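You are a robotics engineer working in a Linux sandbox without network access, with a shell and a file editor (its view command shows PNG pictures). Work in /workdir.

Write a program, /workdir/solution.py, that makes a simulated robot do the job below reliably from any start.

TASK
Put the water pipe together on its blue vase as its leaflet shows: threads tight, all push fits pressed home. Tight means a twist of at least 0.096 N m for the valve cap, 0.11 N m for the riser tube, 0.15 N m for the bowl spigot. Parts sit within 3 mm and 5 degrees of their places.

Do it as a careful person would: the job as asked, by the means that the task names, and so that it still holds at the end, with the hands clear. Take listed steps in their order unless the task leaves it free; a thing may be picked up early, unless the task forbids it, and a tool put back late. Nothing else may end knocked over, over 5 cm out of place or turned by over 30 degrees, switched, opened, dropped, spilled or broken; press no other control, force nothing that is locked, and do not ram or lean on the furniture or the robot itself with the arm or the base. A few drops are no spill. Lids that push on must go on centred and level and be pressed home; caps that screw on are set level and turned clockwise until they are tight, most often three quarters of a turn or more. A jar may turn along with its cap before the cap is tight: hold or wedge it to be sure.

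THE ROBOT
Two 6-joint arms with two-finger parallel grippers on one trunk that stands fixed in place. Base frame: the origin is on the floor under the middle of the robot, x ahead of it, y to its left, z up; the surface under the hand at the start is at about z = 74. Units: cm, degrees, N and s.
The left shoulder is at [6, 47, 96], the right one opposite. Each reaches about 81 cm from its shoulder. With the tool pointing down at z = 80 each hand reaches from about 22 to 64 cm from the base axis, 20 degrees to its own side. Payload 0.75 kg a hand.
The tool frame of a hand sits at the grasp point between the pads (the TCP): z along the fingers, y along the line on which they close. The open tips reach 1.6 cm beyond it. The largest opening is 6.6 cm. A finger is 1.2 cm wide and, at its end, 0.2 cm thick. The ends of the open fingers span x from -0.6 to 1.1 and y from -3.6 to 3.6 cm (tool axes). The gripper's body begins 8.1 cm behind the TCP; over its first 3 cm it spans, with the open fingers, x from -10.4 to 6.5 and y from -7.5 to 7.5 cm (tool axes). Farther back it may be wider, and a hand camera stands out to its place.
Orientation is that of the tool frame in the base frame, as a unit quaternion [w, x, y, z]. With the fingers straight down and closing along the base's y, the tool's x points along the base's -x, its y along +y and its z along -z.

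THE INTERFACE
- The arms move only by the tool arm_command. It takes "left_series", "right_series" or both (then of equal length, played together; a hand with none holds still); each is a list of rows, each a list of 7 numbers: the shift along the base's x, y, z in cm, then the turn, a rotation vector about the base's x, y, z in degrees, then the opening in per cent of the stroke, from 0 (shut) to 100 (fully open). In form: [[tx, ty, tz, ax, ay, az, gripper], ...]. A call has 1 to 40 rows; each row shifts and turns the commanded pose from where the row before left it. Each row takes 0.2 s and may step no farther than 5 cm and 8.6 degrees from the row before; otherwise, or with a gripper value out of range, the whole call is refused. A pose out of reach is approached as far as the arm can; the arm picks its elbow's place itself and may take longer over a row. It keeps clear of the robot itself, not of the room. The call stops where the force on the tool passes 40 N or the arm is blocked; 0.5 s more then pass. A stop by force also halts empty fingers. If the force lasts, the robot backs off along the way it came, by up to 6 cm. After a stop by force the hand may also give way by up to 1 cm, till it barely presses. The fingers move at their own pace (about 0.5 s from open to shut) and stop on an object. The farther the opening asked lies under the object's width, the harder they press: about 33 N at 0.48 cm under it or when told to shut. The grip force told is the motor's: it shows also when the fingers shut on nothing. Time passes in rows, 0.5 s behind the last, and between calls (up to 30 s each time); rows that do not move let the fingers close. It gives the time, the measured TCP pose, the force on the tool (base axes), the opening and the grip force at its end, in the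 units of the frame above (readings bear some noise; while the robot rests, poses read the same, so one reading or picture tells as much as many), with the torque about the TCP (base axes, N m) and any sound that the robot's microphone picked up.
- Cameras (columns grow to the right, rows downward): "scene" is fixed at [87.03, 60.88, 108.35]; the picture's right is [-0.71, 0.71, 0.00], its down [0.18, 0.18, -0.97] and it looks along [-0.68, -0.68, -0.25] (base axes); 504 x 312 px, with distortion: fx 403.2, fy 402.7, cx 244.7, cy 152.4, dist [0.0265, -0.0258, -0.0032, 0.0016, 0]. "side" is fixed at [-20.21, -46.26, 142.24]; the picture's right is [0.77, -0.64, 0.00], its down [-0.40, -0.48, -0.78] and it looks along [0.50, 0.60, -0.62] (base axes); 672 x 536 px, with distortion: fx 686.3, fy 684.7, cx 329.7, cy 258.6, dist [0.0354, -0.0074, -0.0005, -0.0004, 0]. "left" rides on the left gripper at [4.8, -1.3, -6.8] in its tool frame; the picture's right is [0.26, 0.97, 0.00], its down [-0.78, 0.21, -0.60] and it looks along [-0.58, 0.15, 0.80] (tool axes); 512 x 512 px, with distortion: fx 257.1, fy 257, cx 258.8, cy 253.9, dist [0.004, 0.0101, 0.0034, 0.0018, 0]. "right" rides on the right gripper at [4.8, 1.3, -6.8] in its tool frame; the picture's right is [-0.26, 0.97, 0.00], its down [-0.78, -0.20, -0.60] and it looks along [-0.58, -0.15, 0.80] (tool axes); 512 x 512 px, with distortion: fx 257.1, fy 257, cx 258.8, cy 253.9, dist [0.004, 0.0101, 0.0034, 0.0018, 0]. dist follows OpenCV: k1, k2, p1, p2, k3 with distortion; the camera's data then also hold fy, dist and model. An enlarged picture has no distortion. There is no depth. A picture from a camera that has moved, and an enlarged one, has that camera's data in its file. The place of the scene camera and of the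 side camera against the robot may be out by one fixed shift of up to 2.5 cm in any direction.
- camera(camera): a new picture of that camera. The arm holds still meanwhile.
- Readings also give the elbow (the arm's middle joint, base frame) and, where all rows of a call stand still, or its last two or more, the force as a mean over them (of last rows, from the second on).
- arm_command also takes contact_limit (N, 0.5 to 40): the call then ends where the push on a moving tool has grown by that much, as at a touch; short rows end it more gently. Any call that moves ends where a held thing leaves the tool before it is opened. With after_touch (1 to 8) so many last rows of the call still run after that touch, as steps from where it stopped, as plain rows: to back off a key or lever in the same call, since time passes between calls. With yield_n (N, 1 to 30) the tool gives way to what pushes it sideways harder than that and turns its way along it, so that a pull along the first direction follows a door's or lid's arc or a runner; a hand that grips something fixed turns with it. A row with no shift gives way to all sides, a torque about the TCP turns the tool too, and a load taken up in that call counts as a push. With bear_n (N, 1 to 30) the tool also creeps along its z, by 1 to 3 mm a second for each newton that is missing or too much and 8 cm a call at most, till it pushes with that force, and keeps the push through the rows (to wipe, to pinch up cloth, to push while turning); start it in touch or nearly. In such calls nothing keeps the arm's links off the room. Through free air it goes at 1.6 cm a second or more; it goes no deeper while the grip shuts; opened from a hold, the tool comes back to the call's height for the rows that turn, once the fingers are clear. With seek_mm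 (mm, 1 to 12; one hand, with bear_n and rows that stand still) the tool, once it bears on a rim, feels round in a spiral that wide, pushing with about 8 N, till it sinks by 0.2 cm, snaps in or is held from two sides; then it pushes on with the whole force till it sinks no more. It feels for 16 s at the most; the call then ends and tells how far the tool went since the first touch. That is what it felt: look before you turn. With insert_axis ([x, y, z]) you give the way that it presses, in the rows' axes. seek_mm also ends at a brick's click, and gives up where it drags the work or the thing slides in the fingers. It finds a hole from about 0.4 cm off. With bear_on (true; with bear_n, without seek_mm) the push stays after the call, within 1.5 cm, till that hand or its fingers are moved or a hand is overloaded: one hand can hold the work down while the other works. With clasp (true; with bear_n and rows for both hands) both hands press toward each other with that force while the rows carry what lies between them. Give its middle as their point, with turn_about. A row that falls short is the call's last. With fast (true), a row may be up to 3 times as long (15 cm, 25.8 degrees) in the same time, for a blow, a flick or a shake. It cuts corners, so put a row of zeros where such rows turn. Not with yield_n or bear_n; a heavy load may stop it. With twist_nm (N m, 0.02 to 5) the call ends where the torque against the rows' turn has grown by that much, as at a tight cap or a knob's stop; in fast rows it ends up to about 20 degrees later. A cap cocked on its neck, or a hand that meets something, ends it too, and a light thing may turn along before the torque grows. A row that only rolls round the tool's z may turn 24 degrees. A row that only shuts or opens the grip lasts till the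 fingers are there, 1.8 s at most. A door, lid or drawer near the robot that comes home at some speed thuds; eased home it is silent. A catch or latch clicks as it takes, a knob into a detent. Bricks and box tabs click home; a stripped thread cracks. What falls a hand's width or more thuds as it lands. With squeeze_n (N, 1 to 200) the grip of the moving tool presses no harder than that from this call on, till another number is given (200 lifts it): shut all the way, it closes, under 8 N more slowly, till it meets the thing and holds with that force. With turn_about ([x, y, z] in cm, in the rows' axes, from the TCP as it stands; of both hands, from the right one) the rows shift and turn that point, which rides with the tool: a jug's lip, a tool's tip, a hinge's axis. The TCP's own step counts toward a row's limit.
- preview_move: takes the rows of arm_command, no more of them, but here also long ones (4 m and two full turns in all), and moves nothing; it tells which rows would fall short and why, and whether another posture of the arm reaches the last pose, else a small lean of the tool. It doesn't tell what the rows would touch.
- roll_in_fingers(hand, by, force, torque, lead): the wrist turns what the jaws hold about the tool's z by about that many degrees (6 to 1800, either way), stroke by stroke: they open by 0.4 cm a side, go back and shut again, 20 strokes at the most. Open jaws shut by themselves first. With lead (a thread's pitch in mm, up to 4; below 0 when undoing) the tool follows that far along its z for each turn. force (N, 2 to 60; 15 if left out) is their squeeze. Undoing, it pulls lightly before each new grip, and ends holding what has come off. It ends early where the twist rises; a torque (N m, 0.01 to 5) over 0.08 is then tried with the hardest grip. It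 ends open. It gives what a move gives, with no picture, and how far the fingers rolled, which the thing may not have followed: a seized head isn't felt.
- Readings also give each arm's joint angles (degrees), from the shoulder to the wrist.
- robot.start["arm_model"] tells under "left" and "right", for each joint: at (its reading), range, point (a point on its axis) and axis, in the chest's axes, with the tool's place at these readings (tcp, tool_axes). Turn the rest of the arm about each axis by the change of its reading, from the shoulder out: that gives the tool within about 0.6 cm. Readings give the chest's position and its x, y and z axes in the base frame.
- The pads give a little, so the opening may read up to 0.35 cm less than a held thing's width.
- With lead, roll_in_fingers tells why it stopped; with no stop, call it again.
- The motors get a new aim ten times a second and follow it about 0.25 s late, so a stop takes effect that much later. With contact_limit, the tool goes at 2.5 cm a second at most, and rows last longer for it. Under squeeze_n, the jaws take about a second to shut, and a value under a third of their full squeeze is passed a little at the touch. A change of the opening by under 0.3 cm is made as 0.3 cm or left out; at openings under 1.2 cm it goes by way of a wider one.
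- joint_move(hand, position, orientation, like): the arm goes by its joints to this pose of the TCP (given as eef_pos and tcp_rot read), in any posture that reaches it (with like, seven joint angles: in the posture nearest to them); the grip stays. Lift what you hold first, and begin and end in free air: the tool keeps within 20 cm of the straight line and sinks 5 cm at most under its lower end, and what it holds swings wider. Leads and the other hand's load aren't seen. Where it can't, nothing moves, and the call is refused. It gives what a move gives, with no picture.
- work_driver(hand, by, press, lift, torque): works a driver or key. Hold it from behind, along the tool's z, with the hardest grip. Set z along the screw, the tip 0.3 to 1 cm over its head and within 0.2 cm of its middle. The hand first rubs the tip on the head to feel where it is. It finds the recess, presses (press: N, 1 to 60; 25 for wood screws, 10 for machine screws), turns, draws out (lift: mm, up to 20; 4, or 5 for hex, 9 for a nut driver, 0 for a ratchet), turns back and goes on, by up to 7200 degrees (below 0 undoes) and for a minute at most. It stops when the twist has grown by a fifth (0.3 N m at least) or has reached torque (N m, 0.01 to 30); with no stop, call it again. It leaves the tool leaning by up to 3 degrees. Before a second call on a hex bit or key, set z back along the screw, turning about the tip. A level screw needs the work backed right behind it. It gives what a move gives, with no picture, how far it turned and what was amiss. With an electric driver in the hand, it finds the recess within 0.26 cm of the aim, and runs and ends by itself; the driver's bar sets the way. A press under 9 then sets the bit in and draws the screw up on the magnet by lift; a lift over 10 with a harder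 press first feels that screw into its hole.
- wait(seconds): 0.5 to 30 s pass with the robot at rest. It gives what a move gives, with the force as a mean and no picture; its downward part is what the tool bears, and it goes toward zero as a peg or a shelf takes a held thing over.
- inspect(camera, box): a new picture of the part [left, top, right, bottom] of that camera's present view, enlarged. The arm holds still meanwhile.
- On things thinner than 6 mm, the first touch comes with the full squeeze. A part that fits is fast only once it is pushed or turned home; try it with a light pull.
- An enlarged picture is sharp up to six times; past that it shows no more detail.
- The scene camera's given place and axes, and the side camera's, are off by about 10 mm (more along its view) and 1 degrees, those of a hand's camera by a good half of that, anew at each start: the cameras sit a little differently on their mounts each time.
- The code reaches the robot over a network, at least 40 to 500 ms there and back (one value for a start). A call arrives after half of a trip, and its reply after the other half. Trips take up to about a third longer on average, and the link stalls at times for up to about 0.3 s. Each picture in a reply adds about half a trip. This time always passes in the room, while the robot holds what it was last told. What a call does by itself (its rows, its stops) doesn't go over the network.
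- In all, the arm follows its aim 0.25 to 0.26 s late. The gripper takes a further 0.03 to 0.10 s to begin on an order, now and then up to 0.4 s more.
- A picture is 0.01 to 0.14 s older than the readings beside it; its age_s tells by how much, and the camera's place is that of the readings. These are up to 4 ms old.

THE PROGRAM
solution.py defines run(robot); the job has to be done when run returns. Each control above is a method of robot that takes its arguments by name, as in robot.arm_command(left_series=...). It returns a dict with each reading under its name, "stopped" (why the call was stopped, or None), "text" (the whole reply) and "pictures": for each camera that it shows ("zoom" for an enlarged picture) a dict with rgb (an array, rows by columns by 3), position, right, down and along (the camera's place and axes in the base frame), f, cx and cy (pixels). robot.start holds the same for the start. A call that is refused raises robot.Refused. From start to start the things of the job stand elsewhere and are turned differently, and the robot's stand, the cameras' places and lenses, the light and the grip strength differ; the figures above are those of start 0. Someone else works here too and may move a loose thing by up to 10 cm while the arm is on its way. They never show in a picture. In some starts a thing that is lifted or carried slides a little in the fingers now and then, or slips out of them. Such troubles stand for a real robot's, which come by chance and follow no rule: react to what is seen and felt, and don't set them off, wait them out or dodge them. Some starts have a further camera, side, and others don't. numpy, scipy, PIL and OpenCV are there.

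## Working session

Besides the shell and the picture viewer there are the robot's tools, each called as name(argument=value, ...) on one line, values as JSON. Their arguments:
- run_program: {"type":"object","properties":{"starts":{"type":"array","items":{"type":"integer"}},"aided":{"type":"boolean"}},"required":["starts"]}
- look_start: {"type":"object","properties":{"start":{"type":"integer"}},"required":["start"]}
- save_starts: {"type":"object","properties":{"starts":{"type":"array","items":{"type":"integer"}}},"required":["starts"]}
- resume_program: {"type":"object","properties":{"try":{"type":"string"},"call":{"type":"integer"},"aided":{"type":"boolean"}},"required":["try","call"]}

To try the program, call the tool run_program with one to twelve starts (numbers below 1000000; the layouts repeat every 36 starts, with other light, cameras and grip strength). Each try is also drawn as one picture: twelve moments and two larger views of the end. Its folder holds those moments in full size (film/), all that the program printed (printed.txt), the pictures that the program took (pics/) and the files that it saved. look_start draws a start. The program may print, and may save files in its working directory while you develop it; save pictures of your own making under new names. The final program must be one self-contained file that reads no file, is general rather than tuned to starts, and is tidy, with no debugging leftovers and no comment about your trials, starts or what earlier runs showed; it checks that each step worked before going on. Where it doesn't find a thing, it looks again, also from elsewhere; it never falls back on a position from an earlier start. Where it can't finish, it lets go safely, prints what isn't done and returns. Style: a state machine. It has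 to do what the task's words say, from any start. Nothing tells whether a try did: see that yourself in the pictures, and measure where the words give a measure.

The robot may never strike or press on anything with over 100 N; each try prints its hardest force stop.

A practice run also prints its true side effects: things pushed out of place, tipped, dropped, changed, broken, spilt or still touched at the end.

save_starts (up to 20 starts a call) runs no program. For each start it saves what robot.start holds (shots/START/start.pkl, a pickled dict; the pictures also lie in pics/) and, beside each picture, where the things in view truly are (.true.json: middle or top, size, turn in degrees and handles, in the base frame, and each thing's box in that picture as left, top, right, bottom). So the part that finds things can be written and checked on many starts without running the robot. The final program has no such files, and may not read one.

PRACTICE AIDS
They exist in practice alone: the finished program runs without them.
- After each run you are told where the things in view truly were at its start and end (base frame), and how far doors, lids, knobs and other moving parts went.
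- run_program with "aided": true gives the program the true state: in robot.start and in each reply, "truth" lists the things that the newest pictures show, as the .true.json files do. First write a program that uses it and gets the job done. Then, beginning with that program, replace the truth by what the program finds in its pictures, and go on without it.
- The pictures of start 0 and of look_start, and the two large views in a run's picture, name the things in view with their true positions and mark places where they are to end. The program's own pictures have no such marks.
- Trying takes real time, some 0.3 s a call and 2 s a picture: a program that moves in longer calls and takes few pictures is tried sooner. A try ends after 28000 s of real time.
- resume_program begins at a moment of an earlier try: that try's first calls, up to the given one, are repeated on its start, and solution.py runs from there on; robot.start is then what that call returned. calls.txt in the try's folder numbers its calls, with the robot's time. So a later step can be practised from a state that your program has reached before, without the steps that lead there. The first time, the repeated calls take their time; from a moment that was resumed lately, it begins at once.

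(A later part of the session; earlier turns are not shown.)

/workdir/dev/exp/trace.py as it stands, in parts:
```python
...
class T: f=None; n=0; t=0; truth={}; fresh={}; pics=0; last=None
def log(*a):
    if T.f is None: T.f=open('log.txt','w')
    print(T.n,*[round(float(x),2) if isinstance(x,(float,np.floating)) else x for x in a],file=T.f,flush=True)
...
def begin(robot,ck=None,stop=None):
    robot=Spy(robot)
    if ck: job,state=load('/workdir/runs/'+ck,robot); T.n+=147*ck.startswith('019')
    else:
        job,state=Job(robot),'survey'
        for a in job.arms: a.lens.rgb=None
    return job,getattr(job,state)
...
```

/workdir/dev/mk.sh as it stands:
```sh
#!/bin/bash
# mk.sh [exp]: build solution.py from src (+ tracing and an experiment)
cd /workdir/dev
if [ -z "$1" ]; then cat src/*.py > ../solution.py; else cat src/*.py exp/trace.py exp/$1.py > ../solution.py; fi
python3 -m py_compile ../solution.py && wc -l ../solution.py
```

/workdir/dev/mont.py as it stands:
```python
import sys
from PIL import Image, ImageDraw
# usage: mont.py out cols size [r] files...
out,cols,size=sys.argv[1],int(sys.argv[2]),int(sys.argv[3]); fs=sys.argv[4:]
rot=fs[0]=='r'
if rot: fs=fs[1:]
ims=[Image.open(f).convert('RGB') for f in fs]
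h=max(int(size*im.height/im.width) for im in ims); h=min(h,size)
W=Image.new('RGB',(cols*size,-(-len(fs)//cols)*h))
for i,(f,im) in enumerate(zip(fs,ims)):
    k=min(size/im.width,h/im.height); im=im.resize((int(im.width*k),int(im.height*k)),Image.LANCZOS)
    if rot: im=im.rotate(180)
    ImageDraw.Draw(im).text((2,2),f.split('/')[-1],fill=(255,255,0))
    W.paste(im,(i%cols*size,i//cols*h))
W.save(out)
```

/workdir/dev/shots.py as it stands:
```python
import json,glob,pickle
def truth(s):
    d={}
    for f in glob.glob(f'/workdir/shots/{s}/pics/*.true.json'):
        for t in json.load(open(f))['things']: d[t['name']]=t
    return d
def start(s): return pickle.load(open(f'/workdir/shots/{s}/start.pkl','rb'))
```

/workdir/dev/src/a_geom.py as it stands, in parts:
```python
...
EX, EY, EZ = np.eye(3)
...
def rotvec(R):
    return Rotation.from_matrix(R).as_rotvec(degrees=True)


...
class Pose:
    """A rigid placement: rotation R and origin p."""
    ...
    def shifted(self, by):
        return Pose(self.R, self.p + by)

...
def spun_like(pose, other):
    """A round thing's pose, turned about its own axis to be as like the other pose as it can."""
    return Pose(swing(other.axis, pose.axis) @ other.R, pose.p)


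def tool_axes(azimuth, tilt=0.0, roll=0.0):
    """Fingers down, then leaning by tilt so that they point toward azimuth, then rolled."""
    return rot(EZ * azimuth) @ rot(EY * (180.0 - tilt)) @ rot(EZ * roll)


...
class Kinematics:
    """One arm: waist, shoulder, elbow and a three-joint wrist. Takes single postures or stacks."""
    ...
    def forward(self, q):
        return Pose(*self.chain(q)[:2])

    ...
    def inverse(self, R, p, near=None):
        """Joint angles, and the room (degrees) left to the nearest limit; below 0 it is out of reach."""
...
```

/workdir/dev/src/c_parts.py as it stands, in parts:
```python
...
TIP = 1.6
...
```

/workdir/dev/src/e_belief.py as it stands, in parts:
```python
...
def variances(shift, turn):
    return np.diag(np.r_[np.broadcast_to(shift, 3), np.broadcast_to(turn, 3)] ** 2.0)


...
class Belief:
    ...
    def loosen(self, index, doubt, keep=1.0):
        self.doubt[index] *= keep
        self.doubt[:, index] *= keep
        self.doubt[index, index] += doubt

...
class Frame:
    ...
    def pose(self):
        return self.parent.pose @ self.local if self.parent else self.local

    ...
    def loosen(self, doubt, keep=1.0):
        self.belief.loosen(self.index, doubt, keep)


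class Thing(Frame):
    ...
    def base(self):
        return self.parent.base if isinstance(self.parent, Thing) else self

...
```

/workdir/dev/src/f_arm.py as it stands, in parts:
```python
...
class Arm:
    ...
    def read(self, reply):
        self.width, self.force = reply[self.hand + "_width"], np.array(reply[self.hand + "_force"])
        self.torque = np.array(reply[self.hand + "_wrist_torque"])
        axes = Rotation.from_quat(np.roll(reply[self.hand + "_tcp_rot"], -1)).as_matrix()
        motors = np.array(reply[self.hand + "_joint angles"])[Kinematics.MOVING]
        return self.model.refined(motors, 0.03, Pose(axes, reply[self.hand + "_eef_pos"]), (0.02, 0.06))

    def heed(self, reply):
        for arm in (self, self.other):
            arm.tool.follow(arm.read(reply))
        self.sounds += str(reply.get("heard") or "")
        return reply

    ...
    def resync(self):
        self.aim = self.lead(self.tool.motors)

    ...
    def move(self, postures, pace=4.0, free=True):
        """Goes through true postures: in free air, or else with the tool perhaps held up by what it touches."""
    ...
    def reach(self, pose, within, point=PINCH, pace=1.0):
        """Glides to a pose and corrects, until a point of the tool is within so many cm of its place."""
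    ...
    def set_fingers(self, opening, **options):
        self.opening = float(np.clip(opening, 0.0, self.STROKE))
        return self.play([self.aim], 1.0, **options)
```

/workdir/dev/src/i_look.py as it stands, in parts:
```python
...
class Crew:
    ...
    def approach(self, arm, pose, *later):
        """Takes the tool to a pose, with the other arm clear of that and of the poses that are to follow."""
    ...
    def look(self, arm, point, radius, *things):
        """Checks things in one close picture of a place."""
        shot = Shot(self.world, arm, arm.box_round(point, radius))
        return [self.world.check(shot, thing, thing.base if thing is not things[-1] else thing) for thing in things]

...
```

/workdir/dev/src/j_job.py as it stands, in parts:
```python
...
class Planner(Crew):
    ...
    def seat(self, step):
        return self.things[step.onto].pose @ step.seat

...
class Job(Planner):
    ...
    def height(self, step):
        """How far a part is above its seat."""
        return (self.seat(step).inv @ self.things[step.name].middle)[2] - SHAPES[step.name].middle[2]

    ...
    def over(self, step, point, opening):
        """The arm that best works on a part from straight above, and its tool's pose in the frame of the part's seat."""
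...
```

```bash
cd /workdir/dev; cat > exp/s1.py <<'E'
def tr(job,arm,names):
    arm.robot.camera(camera=arm.hand)
    log('   TRUE',[(n,T.fresh[n]['centre'],T.fresh[n]['yaw'],T.fresh[n]['tilt']) for n in names if n in T.fresh])
def run(robot):
    job,_=begin(robot,'024_start6/ck_0348_screw.pkl'); self=job
    step=self.todo[0]; thing=self.things[step.name]; z,width=step.pinch
    arm,way=self.over(step,[0,0,z+TIP],width+.9)
    tool=lambda h: self.seat(step)@way.shifted(h*EZ)
    arm.opening=width+1.5
    clear=self.height(step)+thing.shape.height-z
    self.approach(arm,tool(clear+2.5),tool(0))
    self.look(arm,thing.pose@(z*EZ),thing.shape.radius+1,thing)
    log(T.fresh['valve cap'])
    arm.reach(tool(self.height(step)+.6),.2); arm.reach(tool(self.height(step)),.08)
    N=('valve cap','hub','vase')
    tr(job,arm,N)
    arm.set_fingers(0,squeeze_n=12)
    tr(job,arm,N)
    def roll(by,rate,down=0,**k):
        ax=arm.model.forward(arm.aim).axis; n=int(abs(by)/rate)
        r=arm.heed(arm.robot.arm_command(**{arm.hand+'_series':[[*(ax*down/n).tolist(),*(ax*by/n).tolist(),100*arm.opening/6.6]]*n},**k))
        log('   q',arm.tool.motors,'M',arm.torque,T.t); tr(job,arm,N)
    roll(-10,5)
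    for i in range(8): roll(20,5)
    arm.set_fingers(width+1.5)
    tr(job,arm,N)
E
./mk.sh s1
```

```text
2194 ../solution.py
```

resume_program(try="024_start6", call=348, aided=true)

```text
start 6: the program ran to its end; ended at 553 s after 28 calls; force stops 0; side effects: none; picture: runs/025_start6/film.png
truly, at the start (base frame, cm): water pipe vase middle [40.8, -13.7, 79.2], turned -88.0 degrees; valve ball middle [38.5, 5.5, 76.8], turned -90.0 degrees; brass collar middle [57.4, -13.8, 75.3], turned 17.0 degrees; green stem bead middle [35.8, -40.1, 75.5], turned -179.0 degrees; coal dish middle [53.2, -31.2, 74.8], turned 87.0 degrees; coal lid middle [39.1, -26.6, 75.6], turned -111.0 degrees; large white seal middle [48.1, -2.7, 75.2], turned 95.0 degrees; water pipe hub middle [50.0, 9.4, 76.6], turned 72.0 degrees; valve cap middle [55.7, -4.0, 75.0], turned -15.0 degrees; small black seal middle [53.1, 19.0, 74.9], turned -11.0 degrees; hose spigot middle [24.7, -38.2, 74.9], turned -95.0 degrees; riser tube middle [22.6, -17.3, 75.0], turned 115.0 degrees; bowl spigot middle [27.5, 15.9, 75.4], turned -9.0 degrees; orange bowl seal middle [42.4, -35.4, 75.0], turned -72.0 degrees; clay pipe head middle [26.9, -29.3, 76.6], turned -14.0 degrees; oak cap rail middle [40.5, 24.9, 75.3], turned 0.0 degrees
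truly, at the end (base frame, cm): water pipe vase middle [40.7, -13.8, 79.2], turned -87.0 degrees; valve ball middle [38.2, -17.1, 88.2], turned -73.0 degrees; brass collar middle [57.4, -13.8, 75.3], turned 17.0 degrees; green stem bead middle [35.8, -40.1, 75.5], turned -179.0 degrees; coal dish middle [53.2, -31.2, 74.8], turned 87.0 degrees; coal lid middle [39.1, -26.6, 75.6], turned -111.0 degrees; large white seal middle [40.7, -13.8, 84.2], turned 31.0 degrees; water pipe hub middle [40.7, -13.8, 83.0], turned 52.0 degrees; valve cap middle [38.2, -17.0, 88.9], turned 170.0 degrees; small black seal middle [43.3, -10.6, 88.9], turned -83.0 degrees; hose spigot middle [24.7, -38.2, 74.9], turned -95.0 degrees; riser tube middle [22.6, -17.3, 75.0], turned 115.0 degrees; bowl spigot middle [27.5, 15.9, 75.4], turned -9.0 degrees; orange bowl seal middle [42.4, -35.4, 75.0], turned -72.0 degrees; clay pipe head middle [26.9, -29.3, 76.6], turned -14.0 degrees; dome stud middle [27.9, 39.2, 76.8], turned -90.0 degrees
```

```bash
cd /workdir/dev; W=300 ./lg 025
```

```text
349 l 22 [27.64 43.66 110.73] F [3.1 -1.7 2.1] w 6.55 0.1 
350 r 6 [38.03 -16.33 93.94] F [-4.7 -4.7 -2.3] w 4.07 0.0 
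351 r valve cap ok 0.44 1.0 7 [38.1 -16.76 88.96] t0.5 loc [-4.11 -0.02 11.03] TRUE [38.3 -16.8 89.1] t14
351 {'name': 'valve cap' 'centre': [38.3 -16.8 89.1] 'size': [2.6 2.6 2.0] 'yaw': -41.0 'tilt': 14 'foot_top_z': [87.7 90.6]}
352 r 6 [38.28 -16.34 90.88] F [0.1 0.7 2.1] w 4.07 0.0 miss [0.2 0.9 1.]
353 r 2 [38.25 -16.48 90.18] F [0.2 0. 2.5] w 4.07 0.1 miss [-0.2 -0.5 0.2]
354 TRUE [('valve cap' [38.3 -16.8 89.1] -41.0 14) ('hub' [40.7 -13.7 83.0] 50.0 0) ('vase' [40.7 -13.7 79.2] -88.0 0)]
355 r 1 {'squeeze_n': 12} [38.19 -16.49 90.02] F [-2.4 -1. 1.4] w 2.47 10.2 
356 TRUE [('valve cap' [38.3 -16.9 89.2] -40.0 13) ('hub' [40.7 -13.8 83.0] 50.0 0) ('vase' [40.7 -13.8 79.2] -88.0 0)]
357 r 2 [38.2 -16.5 90.01] F [-2.5 -2. 2.1] w 2.47 9.8 
357 q [44.82 21.01 92.39 -3.4 65.19 -1.1] M [0.08 -0.09 -0.22] 534.9
358 TRUE [('valve cap' [38.3 -16.9 89.2] -32.0 10) ('hub' [40.7 -13.8 83.0] 51.0 0) ('vase' [40.7 -13.8 79.2] -88.0 0)]
359 r 4 [38.2 -16.56 89.91] F [-1.3 0.5 0.9] w 2.47 9.3 
359 q [44.73 21.12 92.4 -3.31 65.29 17.5] M [-0.07 -0.01 0.04] 536.9
360 TRUE [('valve cap' [38.2 -17.0 89.1] -50.0 5) ('hub' [40.7 -13.8 83.0] 51.0 0) ('vase' [40.8 -13.8 79.2] -88.0 0)]
361 r 4 [38.21 -16.57 89.85] F [0.6 0.8 1.3] w 2.47 9.7 
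361 q [44.69 21.18 92.48 -3.21 65.1 37.79] M [-0.05 0.13 0.04] 538.9
362 TRUE [('valve cap' [38.2 -17.0 89.0] -71.0 5) ('hub' [40.7 -13.8 83.0] 51.0 0) ('vase' [40.8 -13.8 79.2] -88.0 0)]
363 r 4 [38.19 -16.57 89.82] F [-2.7 -3.1 0.9] w 2.47 9.4 
363 q [44.69 21.2 92.5 -3.14 65.1 57.6] M [0.07 -0.12 0.14] 540.8
364 TRUE [('valve cap' [38.2 -17.0 89.0] -90.0 5) ('hub' [40.7 -13.8 83.0] 51.0 0) ('vase' [40.8 -13.8 79.2] -88.0 0)]
365 r 4 [38.22 -16.56 89.82] F [-2.8 0.1 2.] w 2.47 10.1 
365 q [44.62 21.2 92.48 -3.09 65.08 77.7] M [-0.03 0.06 0.08] 542.8
366 TRUE [('valve cap' [38.2 -17.0 89.0] -111.0 5) ('hub' [40.7 -13.8 83.0] 51.0 0) ('vase' [40.8 -13.8 79.2] -88.0 0)]
367 r 4 [38.23 -16.54 89.82] F [0.1 1.9 1.5] w 2.47 10.0 
367 q [44.59 21.2 92.49 -3. 64.99 97.83] M [0.01 0.05 0.06] 544.7
368 TRUE [('valve cap' [38.2 -17.0 89.0] -131.0 5) ('hub' [40.7 -13.8 83.0] 51.0 0) ('vase' [40.8 -13.8 79.2] -88.0 0)]
369 r 4 [38.23 -16.56 89.72] F [0.3 1.1 3.4] w 2.47 9.9 
369 q [44.59 21.2 92.69 -3.01 64.7 117.6] M [0.09 0.04 0.05] 546.7
370 TRUE [('valve cap' [38.2 -17.0 88.9] -150.0 0) ('hub' [40.7 -13.8 83.0] 52.0 0) ('vase' [40.7 -13.8 79.2] -87.0 0)]
371 r 4 [38.23 -16.56 89.71] F [-1.3 -1.2 1.7] w 2.47 9.4 
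371 q [44.59 21.13 92.8 -3. 64.59 137.41] M [0.06 -0.14 0.11] 548.6
372 TRUE [('valve cap' [38.2 -17.0 88.9] -170.0 0) ('hub' [40.7 -13.8 83.0] 52.0 0) ('vase' [40.7 -13.8 79.2] -87.0 0)]
373 r 4 [38.25 -16.56 89.7] F [-1.5 1.5 3.5] w 2.47 9.4 
373 q [44.61 21.11 92.87 -3.11 64.48 157.79] M [-0.01 0.12 0.08] 550.6
374 TRUE [('valve cap' [38.2 -17.0 88.9] 170.0 0) ('hub' [40.7 -13.8 83.0] 52.0 0) ('vase' [40.7 -13.8 79.2] -87.0 0)]
375 r 1 [38.28 -16.56 89.7] F [-0.5 -1.4 -0.7] w 4.07 0.1 
376 TRUE [('valve cap' [38.2 -17.0 88.9] 170.0 0) ('hub' [40.7 -13.8 83.0] 52.0 0) ('vase' [40.7 -13.8 79.2] -87.0 0)]
```

```bash
cd /workdir/dev; W=220 ./lg 024 "STATE fit valve" | head -50; python3 mont.py /tmp/m.png 4 330 ../runs/025_start6/fit_0351* ../runs/024_start6/fit_034[3-8]*cap* ../runs/024_start6/fit_035[1-7]*cap*
```

```text
327 STATE fit valve cap 484s cpu 12
328 r 18 [37.76 -16.4 94.05] F [4.3 3.5 -1.6] w 2.48 33.4 
329 r hub ok 0.54 0.53 4 [40.72 -13.59 82.97] t0.4 loc [0.08 -0.06 -6.02] TRUE [40.7 -13.7 83.0] t0
329 r valve cap ok 0.7 0.95 0 [38.07 -16.94 92.32] t0.7 loc [0.91 -0.01 2.46] TRUE [38.1 -17.0 92.3] t0
330 l 18 [38. -8.93 92.58] F [-4.3 5.6 1.3] w 6.55 0.0 
331 l hub ok 0.59 0.29 1 [40.72 -13.59 82.97] t0.4 loc [0.08 -0.06 -6.02] TRUE [40.7 -13.7 83.0] t0
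331 l valve cap ok 0.72 0.64 0 [38.04 -16.9 92.33] t0.5 loc [0.89 -0.02 2.49] TRUE [38.1 -17.0 92.3] t0
332 r 4 [37.74 -16.36 92.58] F [0.5 1.1 2.4] w 2.48 32.9 miss [0.5 -0.6 0.3]
333 l 15 [34.01 -10.03 88.58] F [0.7 -2.3 2.5] w 6.55 0.1 
334 l hub ok 0.58 0.21 4 [40.74 -13.58 82.98] t0.3 loc [0.08 -0.06 -6.01] TRUE [40.7 -13.7 83.0] t0
334 l valve cap ok 0.68 0.66 1 [38.06 -16.84 90.72] t0.2 loc [0.9 -0.02 2.48] TRUE [38.1 -17.0 90.7] t0
335 r 2 [37.75 -16.26 92.07] F [0.2 -1. 1.5] w 2.48 32.8 miss [0.9 0. -0.1]
336 r hub ok 0.53 0.3 1 [40.73 -13.59 82.98] t0.3 loc [0.08 -0.06 -6.01] TRUE [40.7 -13.7 83.0] t0
336 r valve cap ok 0.71 0.94 0 [38.18 -16.81 90.31] t0.4 loc [0.9 -0.02 2.48] TRUE [38.2 -16.9 90.3] t0
337 l hub ok 0.49 0.2 2 [40.73 -13.58 82.98] t0.3 loc [0.08 -0.06 -6.01] TRUE [40.7 -13.7 83.0] t0
337 l valve cap ok 0.65 0.65 8 [38.2 -16.8 90.25] t0.4 loc [0.89 -0.02 2.52] TRUE [38.2 -16.9 90.2] t0
338 r 2 [37.61 -16.22 91.82] F [0.2 -0.6 1.9] w 2.48 33.1 miss [-0.2 0.8 -1.]
339 r 3 [37.48 -16.38 91.7] F [2.9 3.4 -2.3] w 2.48 32.8 miss [-1.9 -0.8 -2.2]
340 r 3 [37.65 -16.18 92.12] F [-2.3 -1.2 -1.2] w 2.48 33.2 miss [-0.5 1.2 1.9]
341 r 3 [37.69 -16.28 91.89] F [0.1 0.8 0.6] w 2.48 33.2 miss [0.1 0.2 -0.3]
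342 r 5 [37.7 -16.29 91.25] F [-0.9 -0.7 2.9] w 2.48 33.3 miss [0.5 0.3 2.3]
343 l hub ok 0.48 0.13 4 [40.73 -13.59 82.99] t0.3 loc [0.08 -0.06 -6.01] TRUE [40.7 -13.7 83.0] t0
343 l valve cap ok 0.66 0.6 2 [38.11 -16.75 89.51] t2.3 loc [0.94 -0.02 2.45] TRUE [38.1 -16.9 89.5] t3
344 r 4 [37.55 -16.22 90.7] F [0.3 -0.9 7.6] w 2.48 32.9 miss [0.5 0.3 2.8]
345 l hub ok 0.4 0.13 2 [40.73 -13.59 82.99] t0.3 loc [0.08 -0.06 -6.01] TRUE [40.7 -13.7 83.0] t0
345 l valve cap ok 0.64 0.6 0 [38.09 -16.74 88.93] t0.3 loc [0.99 -0.02 2.45] TRUE [38.1 -16.9 88.9] t0
346 r 1 [37.55 -16.29 90.62] F [-0.1 -1.3 1.7] w 3.58 0.0 
347 r 6 [36.37 -17.55 94.31] F [3.6 3.9 -0.7] w 3.58 0.1 miss [1.5 -1.7 1.5]
348 l hub ok 0.38 0.16 2 [40.73 -13.59 82.99] t0.3 loc [0.08 -0.06 -6.01] TRUE [40.7 -13.7 83.0] t0
348 l valve cap ok 0.71 1.0 0 [38.08 -16.75 88.94] t0.1 loc [-4.11 -0. 11.02] TRUE [38.1 -16.9 88.9] t0
348 STATE fasten valve cap 519s cpu 18
348 STATE screw valve cap 519s cpu 18
349 l 22 [27.66 43.65 110.69] F [4.6 -0.8 2.6] w 6.55 0.0 
350 r 6 [38.04 -16.31 93.94] F [-5.2 -4.5 -0.1] w 4.09 0.1 
351 r valve cap ok 0.73 1.0 1 [38.08 -16.76 88.94] t0.1 loc [-4.12 -0.01 11.02] TRUE [38.1 -16.9 88.9] t0
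352 r 6 [38.17 -16.38 90.7] F [0.1 1. 1.1] w 4.09 0.0 miss [0.1 1.1 0.1]
353 r 2 [38.19 -16.52 90.06] F [0.1 1. 2.6] w 4.09 0.0 miss [0.2 -0.6 -0.1]
354 . roll r 0 {'by': 180 'force': 15 'torque': 0.12480000000000001 'lead': 1.5} [38.51 -16.5 89.45] F [0.3 0.6 0.2] w 6.61 0.0 the twist at the wrist rose to the torque asked for {'fingers rolled': 13.0 'strokes': 2}
354 time: 586.3
left_eef_pos: [27.46 43.8 110.61]
left_tcp_rot: [-0.009 0.125 0.992 0.008]
left_force: [0.4 -1.1 0.2]
left_mean force: [0.05 -0.3 -0.14]
left_wrist_torque: [0.0 0.0 0.05]
left_width: 6.55
left_grip_force: 0.0
left_joint angles: [9.3 -25.5 0.0 106.0 -0.9 100.5 -5.2]
left_elbow: [-1.39 48.22 125.6]
right_eef_pos: [38.51 -16.5 89.45]
right_tcp_rot: [0.011 -0.589 0.808 -0.025]
```

View /tmp/m.png

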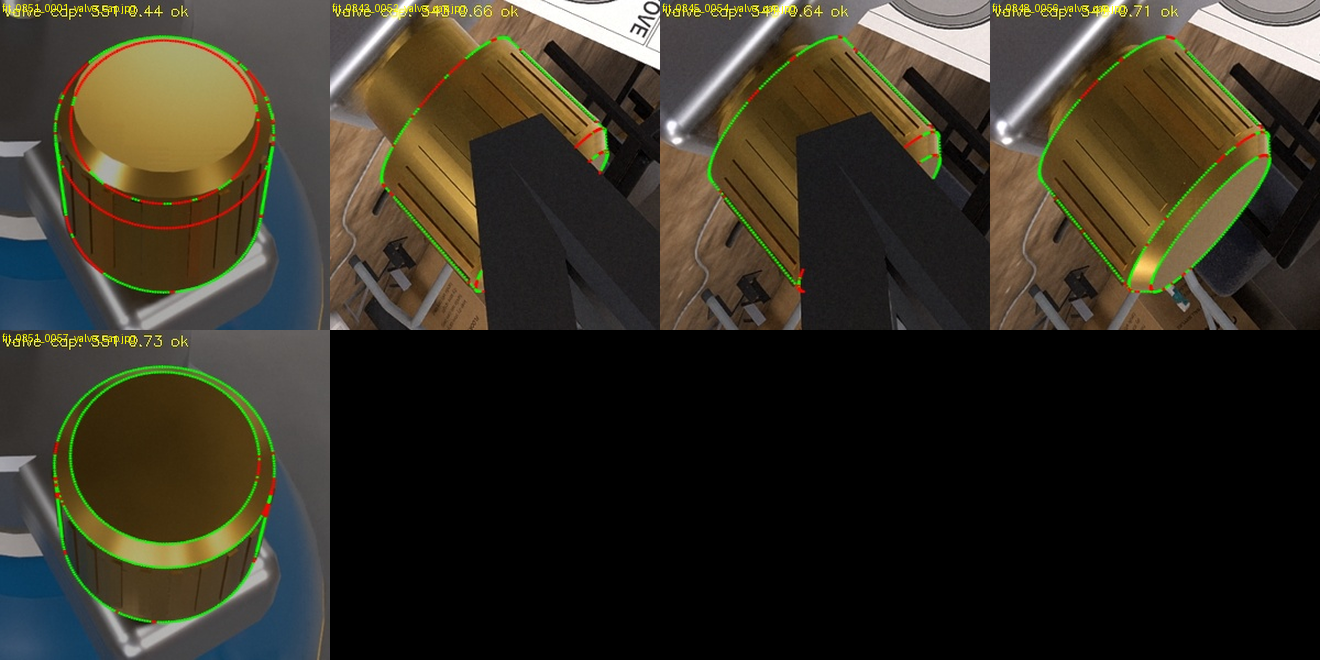

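```bash
cd /workdir/dev; python3 - <<'E'
s=open('exp/s1.py').read()
i=s.index("    roll(-10,5)")
s=s[:i]+'''    def stroke():
        arm.set_fingers(width+1.2)
        q=arm.tool.q.copy(); q[5]=-150; arm.move([q])
        self.look(arm,thing.pose@(z*EZ),thing.shape.radius+1,thing)
        arm.reach(Pose(spun_like(tool(0),arm.tool.pose).R,tool(self.height(step)).p),.08,np.array([0,0,1.2]))
        arm.set_fingers(0,squeeze_n=12)
    roll(150,8)
    for k in range(3):
        stroke()
        for i in range(7): roll(40,8)
    arm.set_fingers(width+1.5)
    tr(job,arm,N)
'''
open('exp/s1.py','w').write(s)
E
./mk.sh s1
```

```text
2202 ../solution.py
```

resume_program(try="024_start6", call=348, aided=true)

```text
start 6: the program ran to its end; ended at 623 s after 79 calls; force stops 0; side effects: none; picture: runs/026_start6/film.png
truly, at the start (base frame, cm): water pipe vase middle [40.8, -13.7, 79.2], turned -88.0 degrees; valve ball middle [38.5, 5.5, 76.8], turned -90.0 degrees; brass collar middle [57.4, -13.8, 75.3], turned 17.0 degrees; green stem bead middle [35.8, -40.1, 75.5], turned -179.0 degrees; coal dish middle [53.2, -31.2, 74.8], turned 87.0 degrees; coal lid middle [39.1, -26.6, 75.6], turned -111.0 degrees; large white seal middle [48.1, -2.7, 75.2], turned 95.0 degrees; water pipe hub middle [50.0, 9.4, 76.6], turned 72.0 degrees; valve cap middle [55.7, -4.0, 75.0], turned -15.0 degrees; small black seal middle [53.1, 19.0, 74.9], turned -11.0 degrees; hose spigot middle [24.7, -38.2, 74.9], turned -95.0 degrees; riser tube middle [22.6, -17.3, 75.0], turned 115.0 degrees; bowl spigot middle [27.5, 15.9, 75.4], turned -9.0 degrees; orange bowl seal middle [42.4, -35.4, 75.0], turned -72.0 degrees; clay pipe head middle [26.9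, -29.3, 76.6], turned -14.0 degrees; oak cap rail middle [40.5, 24.9, 75.3], turned 0.0 degrees
truly, at the end (base frame, cm): water pipe vase middle [40.6, -13.7, 79.2], turned -89.0 degrees; brass collar middle [57.4, -13.8, 75.3], turned 17.0 degrees; green stem bead middle [35.8, -40.1, 75.5], turned -179.0 degrees; coal dish middle [53.2, -31.2, 74.8], turned 87.0 degrees; coal lid middle [39.1, -26.6, 75.6], turned -111.0 degrees; large white seal middle [40.6, -13.7, 84.2], turned 28.0 degrees; water pipe hub middle [40.6, -13.7, 83.0], turned 49.0 degrees; valve cap middle [37.9, -16.8, 88.7], turned 47.0 degrees; small black seal middle [43.3, -10.6, 88.9], turned -86.0 degrees; hose spigot middle [24.7, -38.2, 74.9], turned -95.0 degrees; riser tube middle [22.6, -17.3, 75.0], turned 115.0 degrees; bowl spigot middle [27.5, 15.9, 75.4], turned -9.0 degrees; orange bowl seal middle [42.4, -35.4, 75.0], turned -72.0 degrees; clay pipe head middle [26.9, -29.3, 76.6], turned -14.0 degrees; dome stud middle [23.1, 43.0, 76.8], turned -90.0 degrees; dome stud middle [27.9, 39.2, 76.8], turned -90.0 degrees
```

```bash
cd /workdir/dev; W=300 ./lg 026 | sed -e "s/('hub.*//" | tail -n +8
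```

```text
355 r 1 {'squeeze_n': 12} [38.19 -16.45 90.12] F [-0.6 1.2 3.7] w 2.47 9.9 
356 TRUE [('valve cap' [38.3 -16.8 89.2] -40.0 14) 
357 r 18 [38.15 -16.53 89.81] F [-1.2 -0.1 -0.2] w 2.5 10.9 
357 q [44.78 20.82 93.1 -3.21 64.3 158.] M [0.03 0. 0.08] 538.0
358 TRUE [('valve cap' [38.1 -17.0 88.9] 179.0 0) 
359 r 1 [38.23 -16.64 89.82] F [-1.4 -1.5 -0.8] w 3.82 0.1 
360 r 22 [38.38 -16.49 89.7] F [-0.2 -0.3 1.5] w 3.82 0.0 
361 r valve cap ok 0.71 1.0 3 [38.11 -16.78 88.95] t0.2 loc [-4.12 -0.03 11.02] TRUE [38.1 -17.0 88.9] t0
362 r 3 [38.27 -16.59 90.01] F [5.5 3.2 -1.5] w 3.82 0.1 miss [1.1 -0.8 -0.5]
363 r 2 [38.1 -16.73 90.03] F [6. 4.8 -0.7] w 3.82 0.1 miss [-0.5 -2.1 -0.3]
364 r 3 [38.08 -16.42 90.19] F [-3.7 -5.2 -0.5] w 3.82 0.0 miss [-0.6 1. 1.3]
365 r 3 [38.11 -16.44 89.95] F [0.7 1.7 2.4] w 3.82 0.0 miss [-0.4 0.9 -1.1]
366 r 1 {'squeeze_n': 12} [38.14 -16.49 89.95] F [-0.5 0.2 2.5] w 2.5 10.1 
367 r 5 [38.15 -16.53 89.92] F [0. 0. 1.7] w 2.5 10.3 
367 q [44.8 20.71 93.08 -3.29 64.39 39.01] M [-0.06 -0.01 0.08] 554.0
368 TRUE [('valve cap' [38.1 -17.0 88.9] 139.0 0) 
369 r 5 [38.15 -16.54 89.9] F [1. 1. 7.1] w 2.5 9.1 
369 q [44.78 20.71 93.11 -3.29 64.3 78.83] M [-0.15 0.07 0.12] 556.2
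370 TRUE [('valve cap' [38.1 -17.0 88.9] 100.0 0) 
371 r 5 [38.12 -16.56 89.88] F [-1.5 -1.5 4.6] w 2.5 9.2 
371 q [44.71 20.69 93.2 -3.1 64.21 118.71] M [-0.01 -0.07 0.11] 558.3
372 TRUE [('valve cap' [38.1 -17.0 88.8] 60.0 0) 
373 r 5 [38.1 -16.56 89.85] F [1.5 0.6 6.7] w 2.5 9.8 
373 q [44.78 20.63 93.33 -3.21 64.12 159.32] M [-0.1 0.19 0.07] 560.5
374 TRUE [('valve cap' [38.1 -17.0 88.8] 19.0 0) 
375 r 5 [38.08 -16.56 89.85] F [0.1 1. 2.5] w 2.5 9.8 {'right hand out of reach approached as far as the arm can': 'row 3 (row 3: joint 6 at its end (1 is at the shoulder); short by 0.1 cm and 8.0 degrees)'}
375 q [44.79 20.49 93.61 -3.2 63.72 174.82] M [-0.12 0.02 0.14] 562.2
376 TRUE [('valve cap' [38.1 -17.0 88.8] 4.0 0) 
377 r 5 [38.08 -16.56 89.85] F [-0.9 -1. 3.7] w 2.5 10.0 {'right hand out of reach approached as far as the arm can': 'row 1 (row 1: joint 6 at its end (1 is at the shoulder); short by 0.1 cm and 8.0 degrees)'}
377 q [44.72 20.49 93.6 -3.07 63.71 175.01] M [-0.14 -0.02 0.11] 563.6
378 TRUE [('valve cap' [38.1 -17.0 88.8] 3.0 0) 
379 r 5 [38.09 -16.57 89.84] F [0.3 1. 2.4] w 2.5 9.6 {'right hand out of reach approached as far as the arm can': 'row 1 (row 1: joint 6 at its end (1 is at the shoulder); short by 0.1 cm and 8.0 degrees)'}
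379 q [44.61 20.49 93.6 -2.88 63.7 175.02] M [-0.14 -0.03 0.11] 564.9
380 TRUE [('valve cap' [38.1 -17.0 88.8] 3.0 0) 
381 r 1 [38.23 -16.67 89.84] F [-0.8 0. 0.9] w 3.8 0.0 
382 r 21 [38.41 -16.75 89.72] F [-2.5 -1.9 0.4] w 3.8 0.1 
383 r valve cap ok 0.71 1.0 3 [38.12 -16.8 88.94] t0.1 loc [-4.12 -0.05 11.01] TRUE [38.1 -17.0 88.8] t0
384 r 3 [38.39 -16.7 90.14] F [1.6 1.1 -3.] w 3.8 0.1 miss [2.5 -1.3 1.1]
385 r 3 [38.17 -16.68 89.91] F [5.3 4.6 -1.2] w 3.8 0.1 miss [0.1 -1.2 -1.3]
386 r 3 [37.94 -16.56 89.98] F [-0.7 0.2 -2.2] w 3.8 0.1 miss [-2.1 0.2 -0.6]
387 r 3 [38.08 -16.43 90.2] F [-4.7 -4.5 -0.7] w 3.8 0.0 miss [-0.7 1.5 1.5]
388 r 3 [38.22 -16.59 89.93] F [-0.4 2.2 1.9] w 3.8 0.0 miss [0.9 -0.4 -1.1]
389 r 1 {'squeeze_n': 12} [38.15 -16.65 89.93] F [-0.6 1.8 2.9] w 2.5 9.6 
390 r 5 [38.15 -16.63 89.92] F [-2.3 -2.6 1.4] w 2.5 9.8 
390 q [44.39 20.8 92.89 -2.52 64.79 65.41] M [0.11 -0.12 0.13] 582.2
391 TRUE [('valve cap' [38.1 -17.1 88.8] -35.0 0) 
392 r 5 [38.16 -16.63 89.9] F [-2.9 -1.9 1.8] w 2.5 9.4 
392 q [44.41 20.79 92.97 -2.61 64.69 106.01] M [0.16 0.02 0.09] 584.3
393 TRUE [('valve cap' [38.1 -17.1 88.8] -75.0 0) 
394 r 5 [38.19 -16.62 89.85] F [-1.7 -0.9 1.6] w 2.5 10.0 
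394 q [44.4 20.83 92.99 -2.59 64.59 145.7] M [-0.06 0.04 0.08] 586.5
395 TRUE [('valve cap' [38.1 -17.1 88.8] -115.0 0) 
396 r 5 [38.19 -16.63 89.82] F [0.2 2.4 2.1] w 2.5 10.3 {'right hand out of reach approached as far as the arm can': 'row 5 (row 5: joint 6 at its end (1 is at the shoulder); short by 0.1 cm and 8.0 degrees)'}
396 q [44.28 20.81 93.07 -2.29 64.48 174.91] M [-0.18 -0.05 0.11] 588.7
397 TRUE [('valve cap' [38.1 -17.1 88.8] -145.0 0) 
398 r 5 [38.19 -16.64 89.82] F [-2.6 -0.4 3.2] w 2.5 9.6 {'right hand out of reach approached as far as the arm can': 'row 1 (row 1: joint 6 at its end (1 is at the shoulder); short by 0.1 cm and 8.0 degrees)'}
398 q [44.18 20.82 93.08 -2.09 64.49 175.11] M [-0.09 -0.1 0.1] 590.0
399 TRUE [('valve cap' [38.1 -17.1 88.8] -145.0 0) 
400 r 5 [38.19 -16.65 89.81] F [-0.2 2.1 1.7] w 2.5 9.7 {'right hand out of reach approached as far as the arm can': 'row 1 (row 1: joint 6 at its end (1 is at the shoulder); short by 0.1 cm and 8.0 degrees)'}
400 q [44.06 20.81 93.1 -1.8 64.41 175.23] M [-0.11 -0.1 0.12] 591.3
401 TRUE [('valve cap' [38.1 -17.1 88.8] -145.0 0) 
402 r 5 [38.19 -16.65 89.81] F [-1.7 0.3 2.] w 2.5 9.8 {'right hand out of reach approached as far as the arm can': 'row 1 (row 1: joint 6 at its end (1 is at the shoulder); short by 0.1 cm and 8.0 degrees)'}
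402 q [44. 20.81 93.1 -1.69 64.4 175.21] M [-0.07 -0.08 0.09] 592.7
403 TRUE [('valve cap' [38.1 -17.1 88.8] -146.0 0) 
404 r 1 [38.45 -16.97 89.8] F [-0.8 0.2 -0.2] w 3.82 0.1 
405 r 24 [38.62 -17.04 89.49] F [3.8 3.6 -0.2] w 3.82 0.0 
406 r valve cap ok 0.73 1.0 6 [38.13 -16.82 88.92] t0.1 loc [-4.13 -0.07 11.] TRUE [38.1 -17.1 88.8] t0
407 r 4 [38.25 -16.84 90.32] F [1.8 0. -2.8] w 3.82 0.0 miss [0.8 -2.3 3.3]
408 r 3 [38.28 -16.61 90.2] F [-1.5 -2.9 2.] w 3.82 0.0 miss [1.4 -0.2 1.9]
409 r 3 [38.08 -16.7 89.8] F [1.4 1.5 1.7] w 3.82 0.0 miss [-0.9 -0.9 -1.8]
410 r 3 [38.11 -16.59 89.97] F [-4.3 -5.1 -1.] w 3.82 0.0 miss [-0.5 -0.1 -0.1]
411 r 1 {'squeeze_n': 12} [38.17 -16.56 90.05] F [-2. -3.5 0.2] w 2.56 9.8 
412 r 5 [38.13 -16.53 90.03] F [-1.1 -2. 0.7] w 2.56 10.3 
412 q [44.61 20.83 92.61 -2.8 65.09 41.61] M [-0.1 0.07 0.09] 610.0
413 TRUE [('valve cap' [38.0 -17.0 88.8] -180.0 0) 
414 r 5 [38.13 -16.54 90.02] F [-2.4 -2.6 1.4] w 2.56 9.6 
414 q [44.62 20.83 92.61 -2.88 65.1 81.91] M [-0.03 0.01 0.1] 612.2
415 TRUE [('valve cap' [38.0 -16.9 88.8] 140.0 0) 
416 r 5 [38.1 -16.54 90.04] F [-1.6 -1.7 2.3] w 2.56 10.2 
416 q [44.67 20.8 92.68 -2.82 65.1 121.41] M [-0.14 0. 0.1] 614.4
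417 TRUE [('valve cap' [38.1 -16.9 88.7] 101.0 0) 
418 r 5 [38.05 -16.52 90.01] F [-1.2 -1.5 0.4] w 2.56 10.0 
418 q [44.77 20.81 92.72 -2.91 65.02 161.61] M [-0.17 -0.04 0.1] 616.6
419 TRUE [('valve cap' [38.0 -16.9 88.7] 61.0 0) 
420 r 5 [38. -16.47 89.97] F [-2.5 -2.4 2.] w 2.56 9.7 {'right hand out of reach approached as far as the arm can': 'row 3 (row 3: joint 6 at its end (1 is at the shoulder); short by 0.1 cm and 8.0 degrees)'}
420 q [44.8 20.81 92.81 -2.8 64.92 175.11] M [-0.19 -0.05 0.13] 618.3
421 TRUE [('valve cap' [38.0 -16.9 88.7] 48.0 0) 
422 r 5 [38. -16.4 89.95] F [-0.7 -0.7 3.5] w 2.56 10.3 {'right hand out of reach approached as far as the arm can': 'row 1 (row 1: joint 6 at its end (1 is at the shoulder); short by 0.1 cm and 8.0 degrees)'}
422 q [44.72 20.82 92.8 -2.49 64.81 175.2] M [-0.23 0.03 0.09] 619.7
423 TRUE [('valve cap' [38.0 -16.8 88.7] 47.0 0) 
424 r 5 [37.99 -16.4 89.95] F [-1.5 -0.8 1.4] w 2.56 9.9 {'right hand out of reach approached as far as the arm can': 'row 1 (row 1: joint 6 at its end (1 is at the shoulder); short by 0.1 cm and 8.0 degrees)'}
424 q [44.7 20.82 92.8 -2.38 64.8 175.21] M [-0.19 -0.05 0.15] 621.0
425 TRUE [('valve cap' [38.0 -16.8 88.7] 47.0 0) 
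426 r 1 [38.15 -16.36 89.96] F [-0.3 0.5 -0.4] w 4.05 0.1 
427 TRUE [('valve cap' [37.9 -16.8 88.7] 47.0 0) 
```

```bash
cd /workdir/dev; python3 - <<'E'
s=open('exp/s1.py').read()
i=s.index("    def stroke")
s=s[:i].replace("tr(job,arm,N)\n    def roll","tr(job,arm,N)\n    def roll").replace("T.t); tr(job,arm,N)","T.t); tr(job,arm,N); return r['stopped']")+'''    def stroke():
        arm.set_fingers(width+1.2); arm.resync()
        q=arm.tool.q.copy(); q[5]=-160; arm.move([q])
        thing.loosen(variances([.02,.02,.15],1)); thing.base.loosen(variances([.1,.1,.01],[.1,.1,2]))
        self.look(arm,thing.pose@(z*EZ),6,self.things['hub'],thing)
        arm.reach(spun_like(tool(self.height(step)),arm.tool.pose),.12,np.array([0,0,1.2]))
        arm.set_fingers(0,squeeze_n=12); log('q',arm.tool.motors)
    roll(150,8,twist_nm=.13)
    for k in range(5):
        stroke()
        if roll(160,8,twist_nm=.13) or roll(160,8,twist_nm=.13): break
    for i in range(3):
        arm.heed(arm.robot.wait(seconds=.5)); log(arm.torque)
    for i in range(3): roll(1,.5)
    roll(10,1,twist_nm=.13)
    roll(10,1)
    roll(10,1)
    arm.set_fingers(0,squeeze_n=200)
    roll(10,1)
    roll(10,1)
    arm.set_fingers(width+1.5)
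    tr(job,arm,N)
'''
open('exp/s1.py','w').write(s)
E
./mk.sh s1; python3 - <<'E'
import sys; sys.path.insert(0,'/workdir/dev')
from lib import *
a=Pose(tool_axes(30)); b=Pose(tool_axes(30,1,-160))
print(rotvec(spun_like(a,b).R@b.R.T))
import shots
k=Kinematics(shots.start(6),'right'); print(k.limits)
q=np.array([44.8,20.8,93,-3,64,-160]); P=k.forward(q); print(k.inverse(P.R,P.p,q))
E
```

```text
2212 ../solution.py
[-0.5   0.87 -0.  ]
[[-175.  175.]
 [-104.   70.]
 [   2.  178.]
 [-175.  175.]
 [-105.  126.]
 [-175.  175.]]
(array([  44.8,   20.8,   93. ,   -3. ,   64. , -160. ]), np.float64(14.999999999999972))
```

resume_program(try="024_start6", call=348, aided=true)

```text
start 6: the program ran to its end; ended at 654 s after 63 calls; force stops 0; side effects: wp valve cap is still touched; picture: runs/027_start6/film.png
truly, at the start (base frame, cm): water pipe vase middle [40.8, -13.7, 79.2], turned -88.0 degrees; valve ball middle [38.5, 5.5, 76.8], turned -90.0 degrees; brass collar middle [57.4, -13.8, 75.3], turned 17.0 degrees; green stem bead middle [35.8, -40.1, 75.5], turned -179.0 degrees; coal dish middle [53.2, -31.2, 74.8], turned 87.0 degrees; coal lid middle [39.1, -26.6, 75.6], turned -111.0 degrees; large white seal middle [48.1, -2.7, 75.2], turned 95.0 degrees; water pipe hub middle [50.0, 9.4, 76.6], turned 72.0 degrees; valve cap middle [55.7, -4.0, 75.0], turned -15.0 degrees; small black seal middle [53.1, 19.0, 74.9], turned -11.0 degrees; hose spigot middle [24.7, -38.2, 74.9], turned -95.0 degrees; riser tube middle [22.6, -17.3, 75.0], turned 115.0 degrees; bowl spigot middle [27.5, 15.9, 75.4], turned -9.0 degrees; orange bowl seal middle [42.4, -35.4, 75.0], turned -72.0 degrees; clay pipe head middle [26.9, -29.3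, 76.6], turned -14.0 degrees; oak cap rail middle [40.5, 24.9, 75.3], turned 0.0 degrees
truly, at the end (base frame, cm): water pipe vase middle [43.1, -12.2, 79.2], turned -92.0 degrees; brass collar middle [57.4, -13.8, 75.3], turned 17.0 degrees; green stem bead middle [35.8, -40.1, 75.5], turned -179.0 degrees; coal dish middle [53.2, -31.2, 74.8], turned 87.0 degrees; coal lid middle [39.1, -26.6, 75.6], turned -111.0 degrees; large white seal middle [43.1, -12.2, 84.2], turned 23.0 degrees; water pipe hub middle [43.1, -12.2, 83.0], turned 44.0 degrees; valve cap middle [40.1, -15.0, 88.6], turned -180.0 degrees; small black seal middle [46.0, -9.3, 88.9], turned -91.0 degrees; hose spigot middle [24.7, -38.2, 74.9], turned -95.0 degrees; riser tube middle [22.6, -17.3, 75.0], turned 115.0 degrees; bowl spigot middle [27.5, 15.9, 75.4], turned -9.0 degrees; orange bowl seal middle [42.4, -35.4, 75.0], turned -72.0 degrees; clay pipe head middle [26.9, -29.3, 76.6], turned -14.0 degrees; dome stud middle [23.1, 43.0, 76.8], turned -90.0 degrees; dome stud middle [27.9, 39.2, 76.8], turned -90.0 degrees
```

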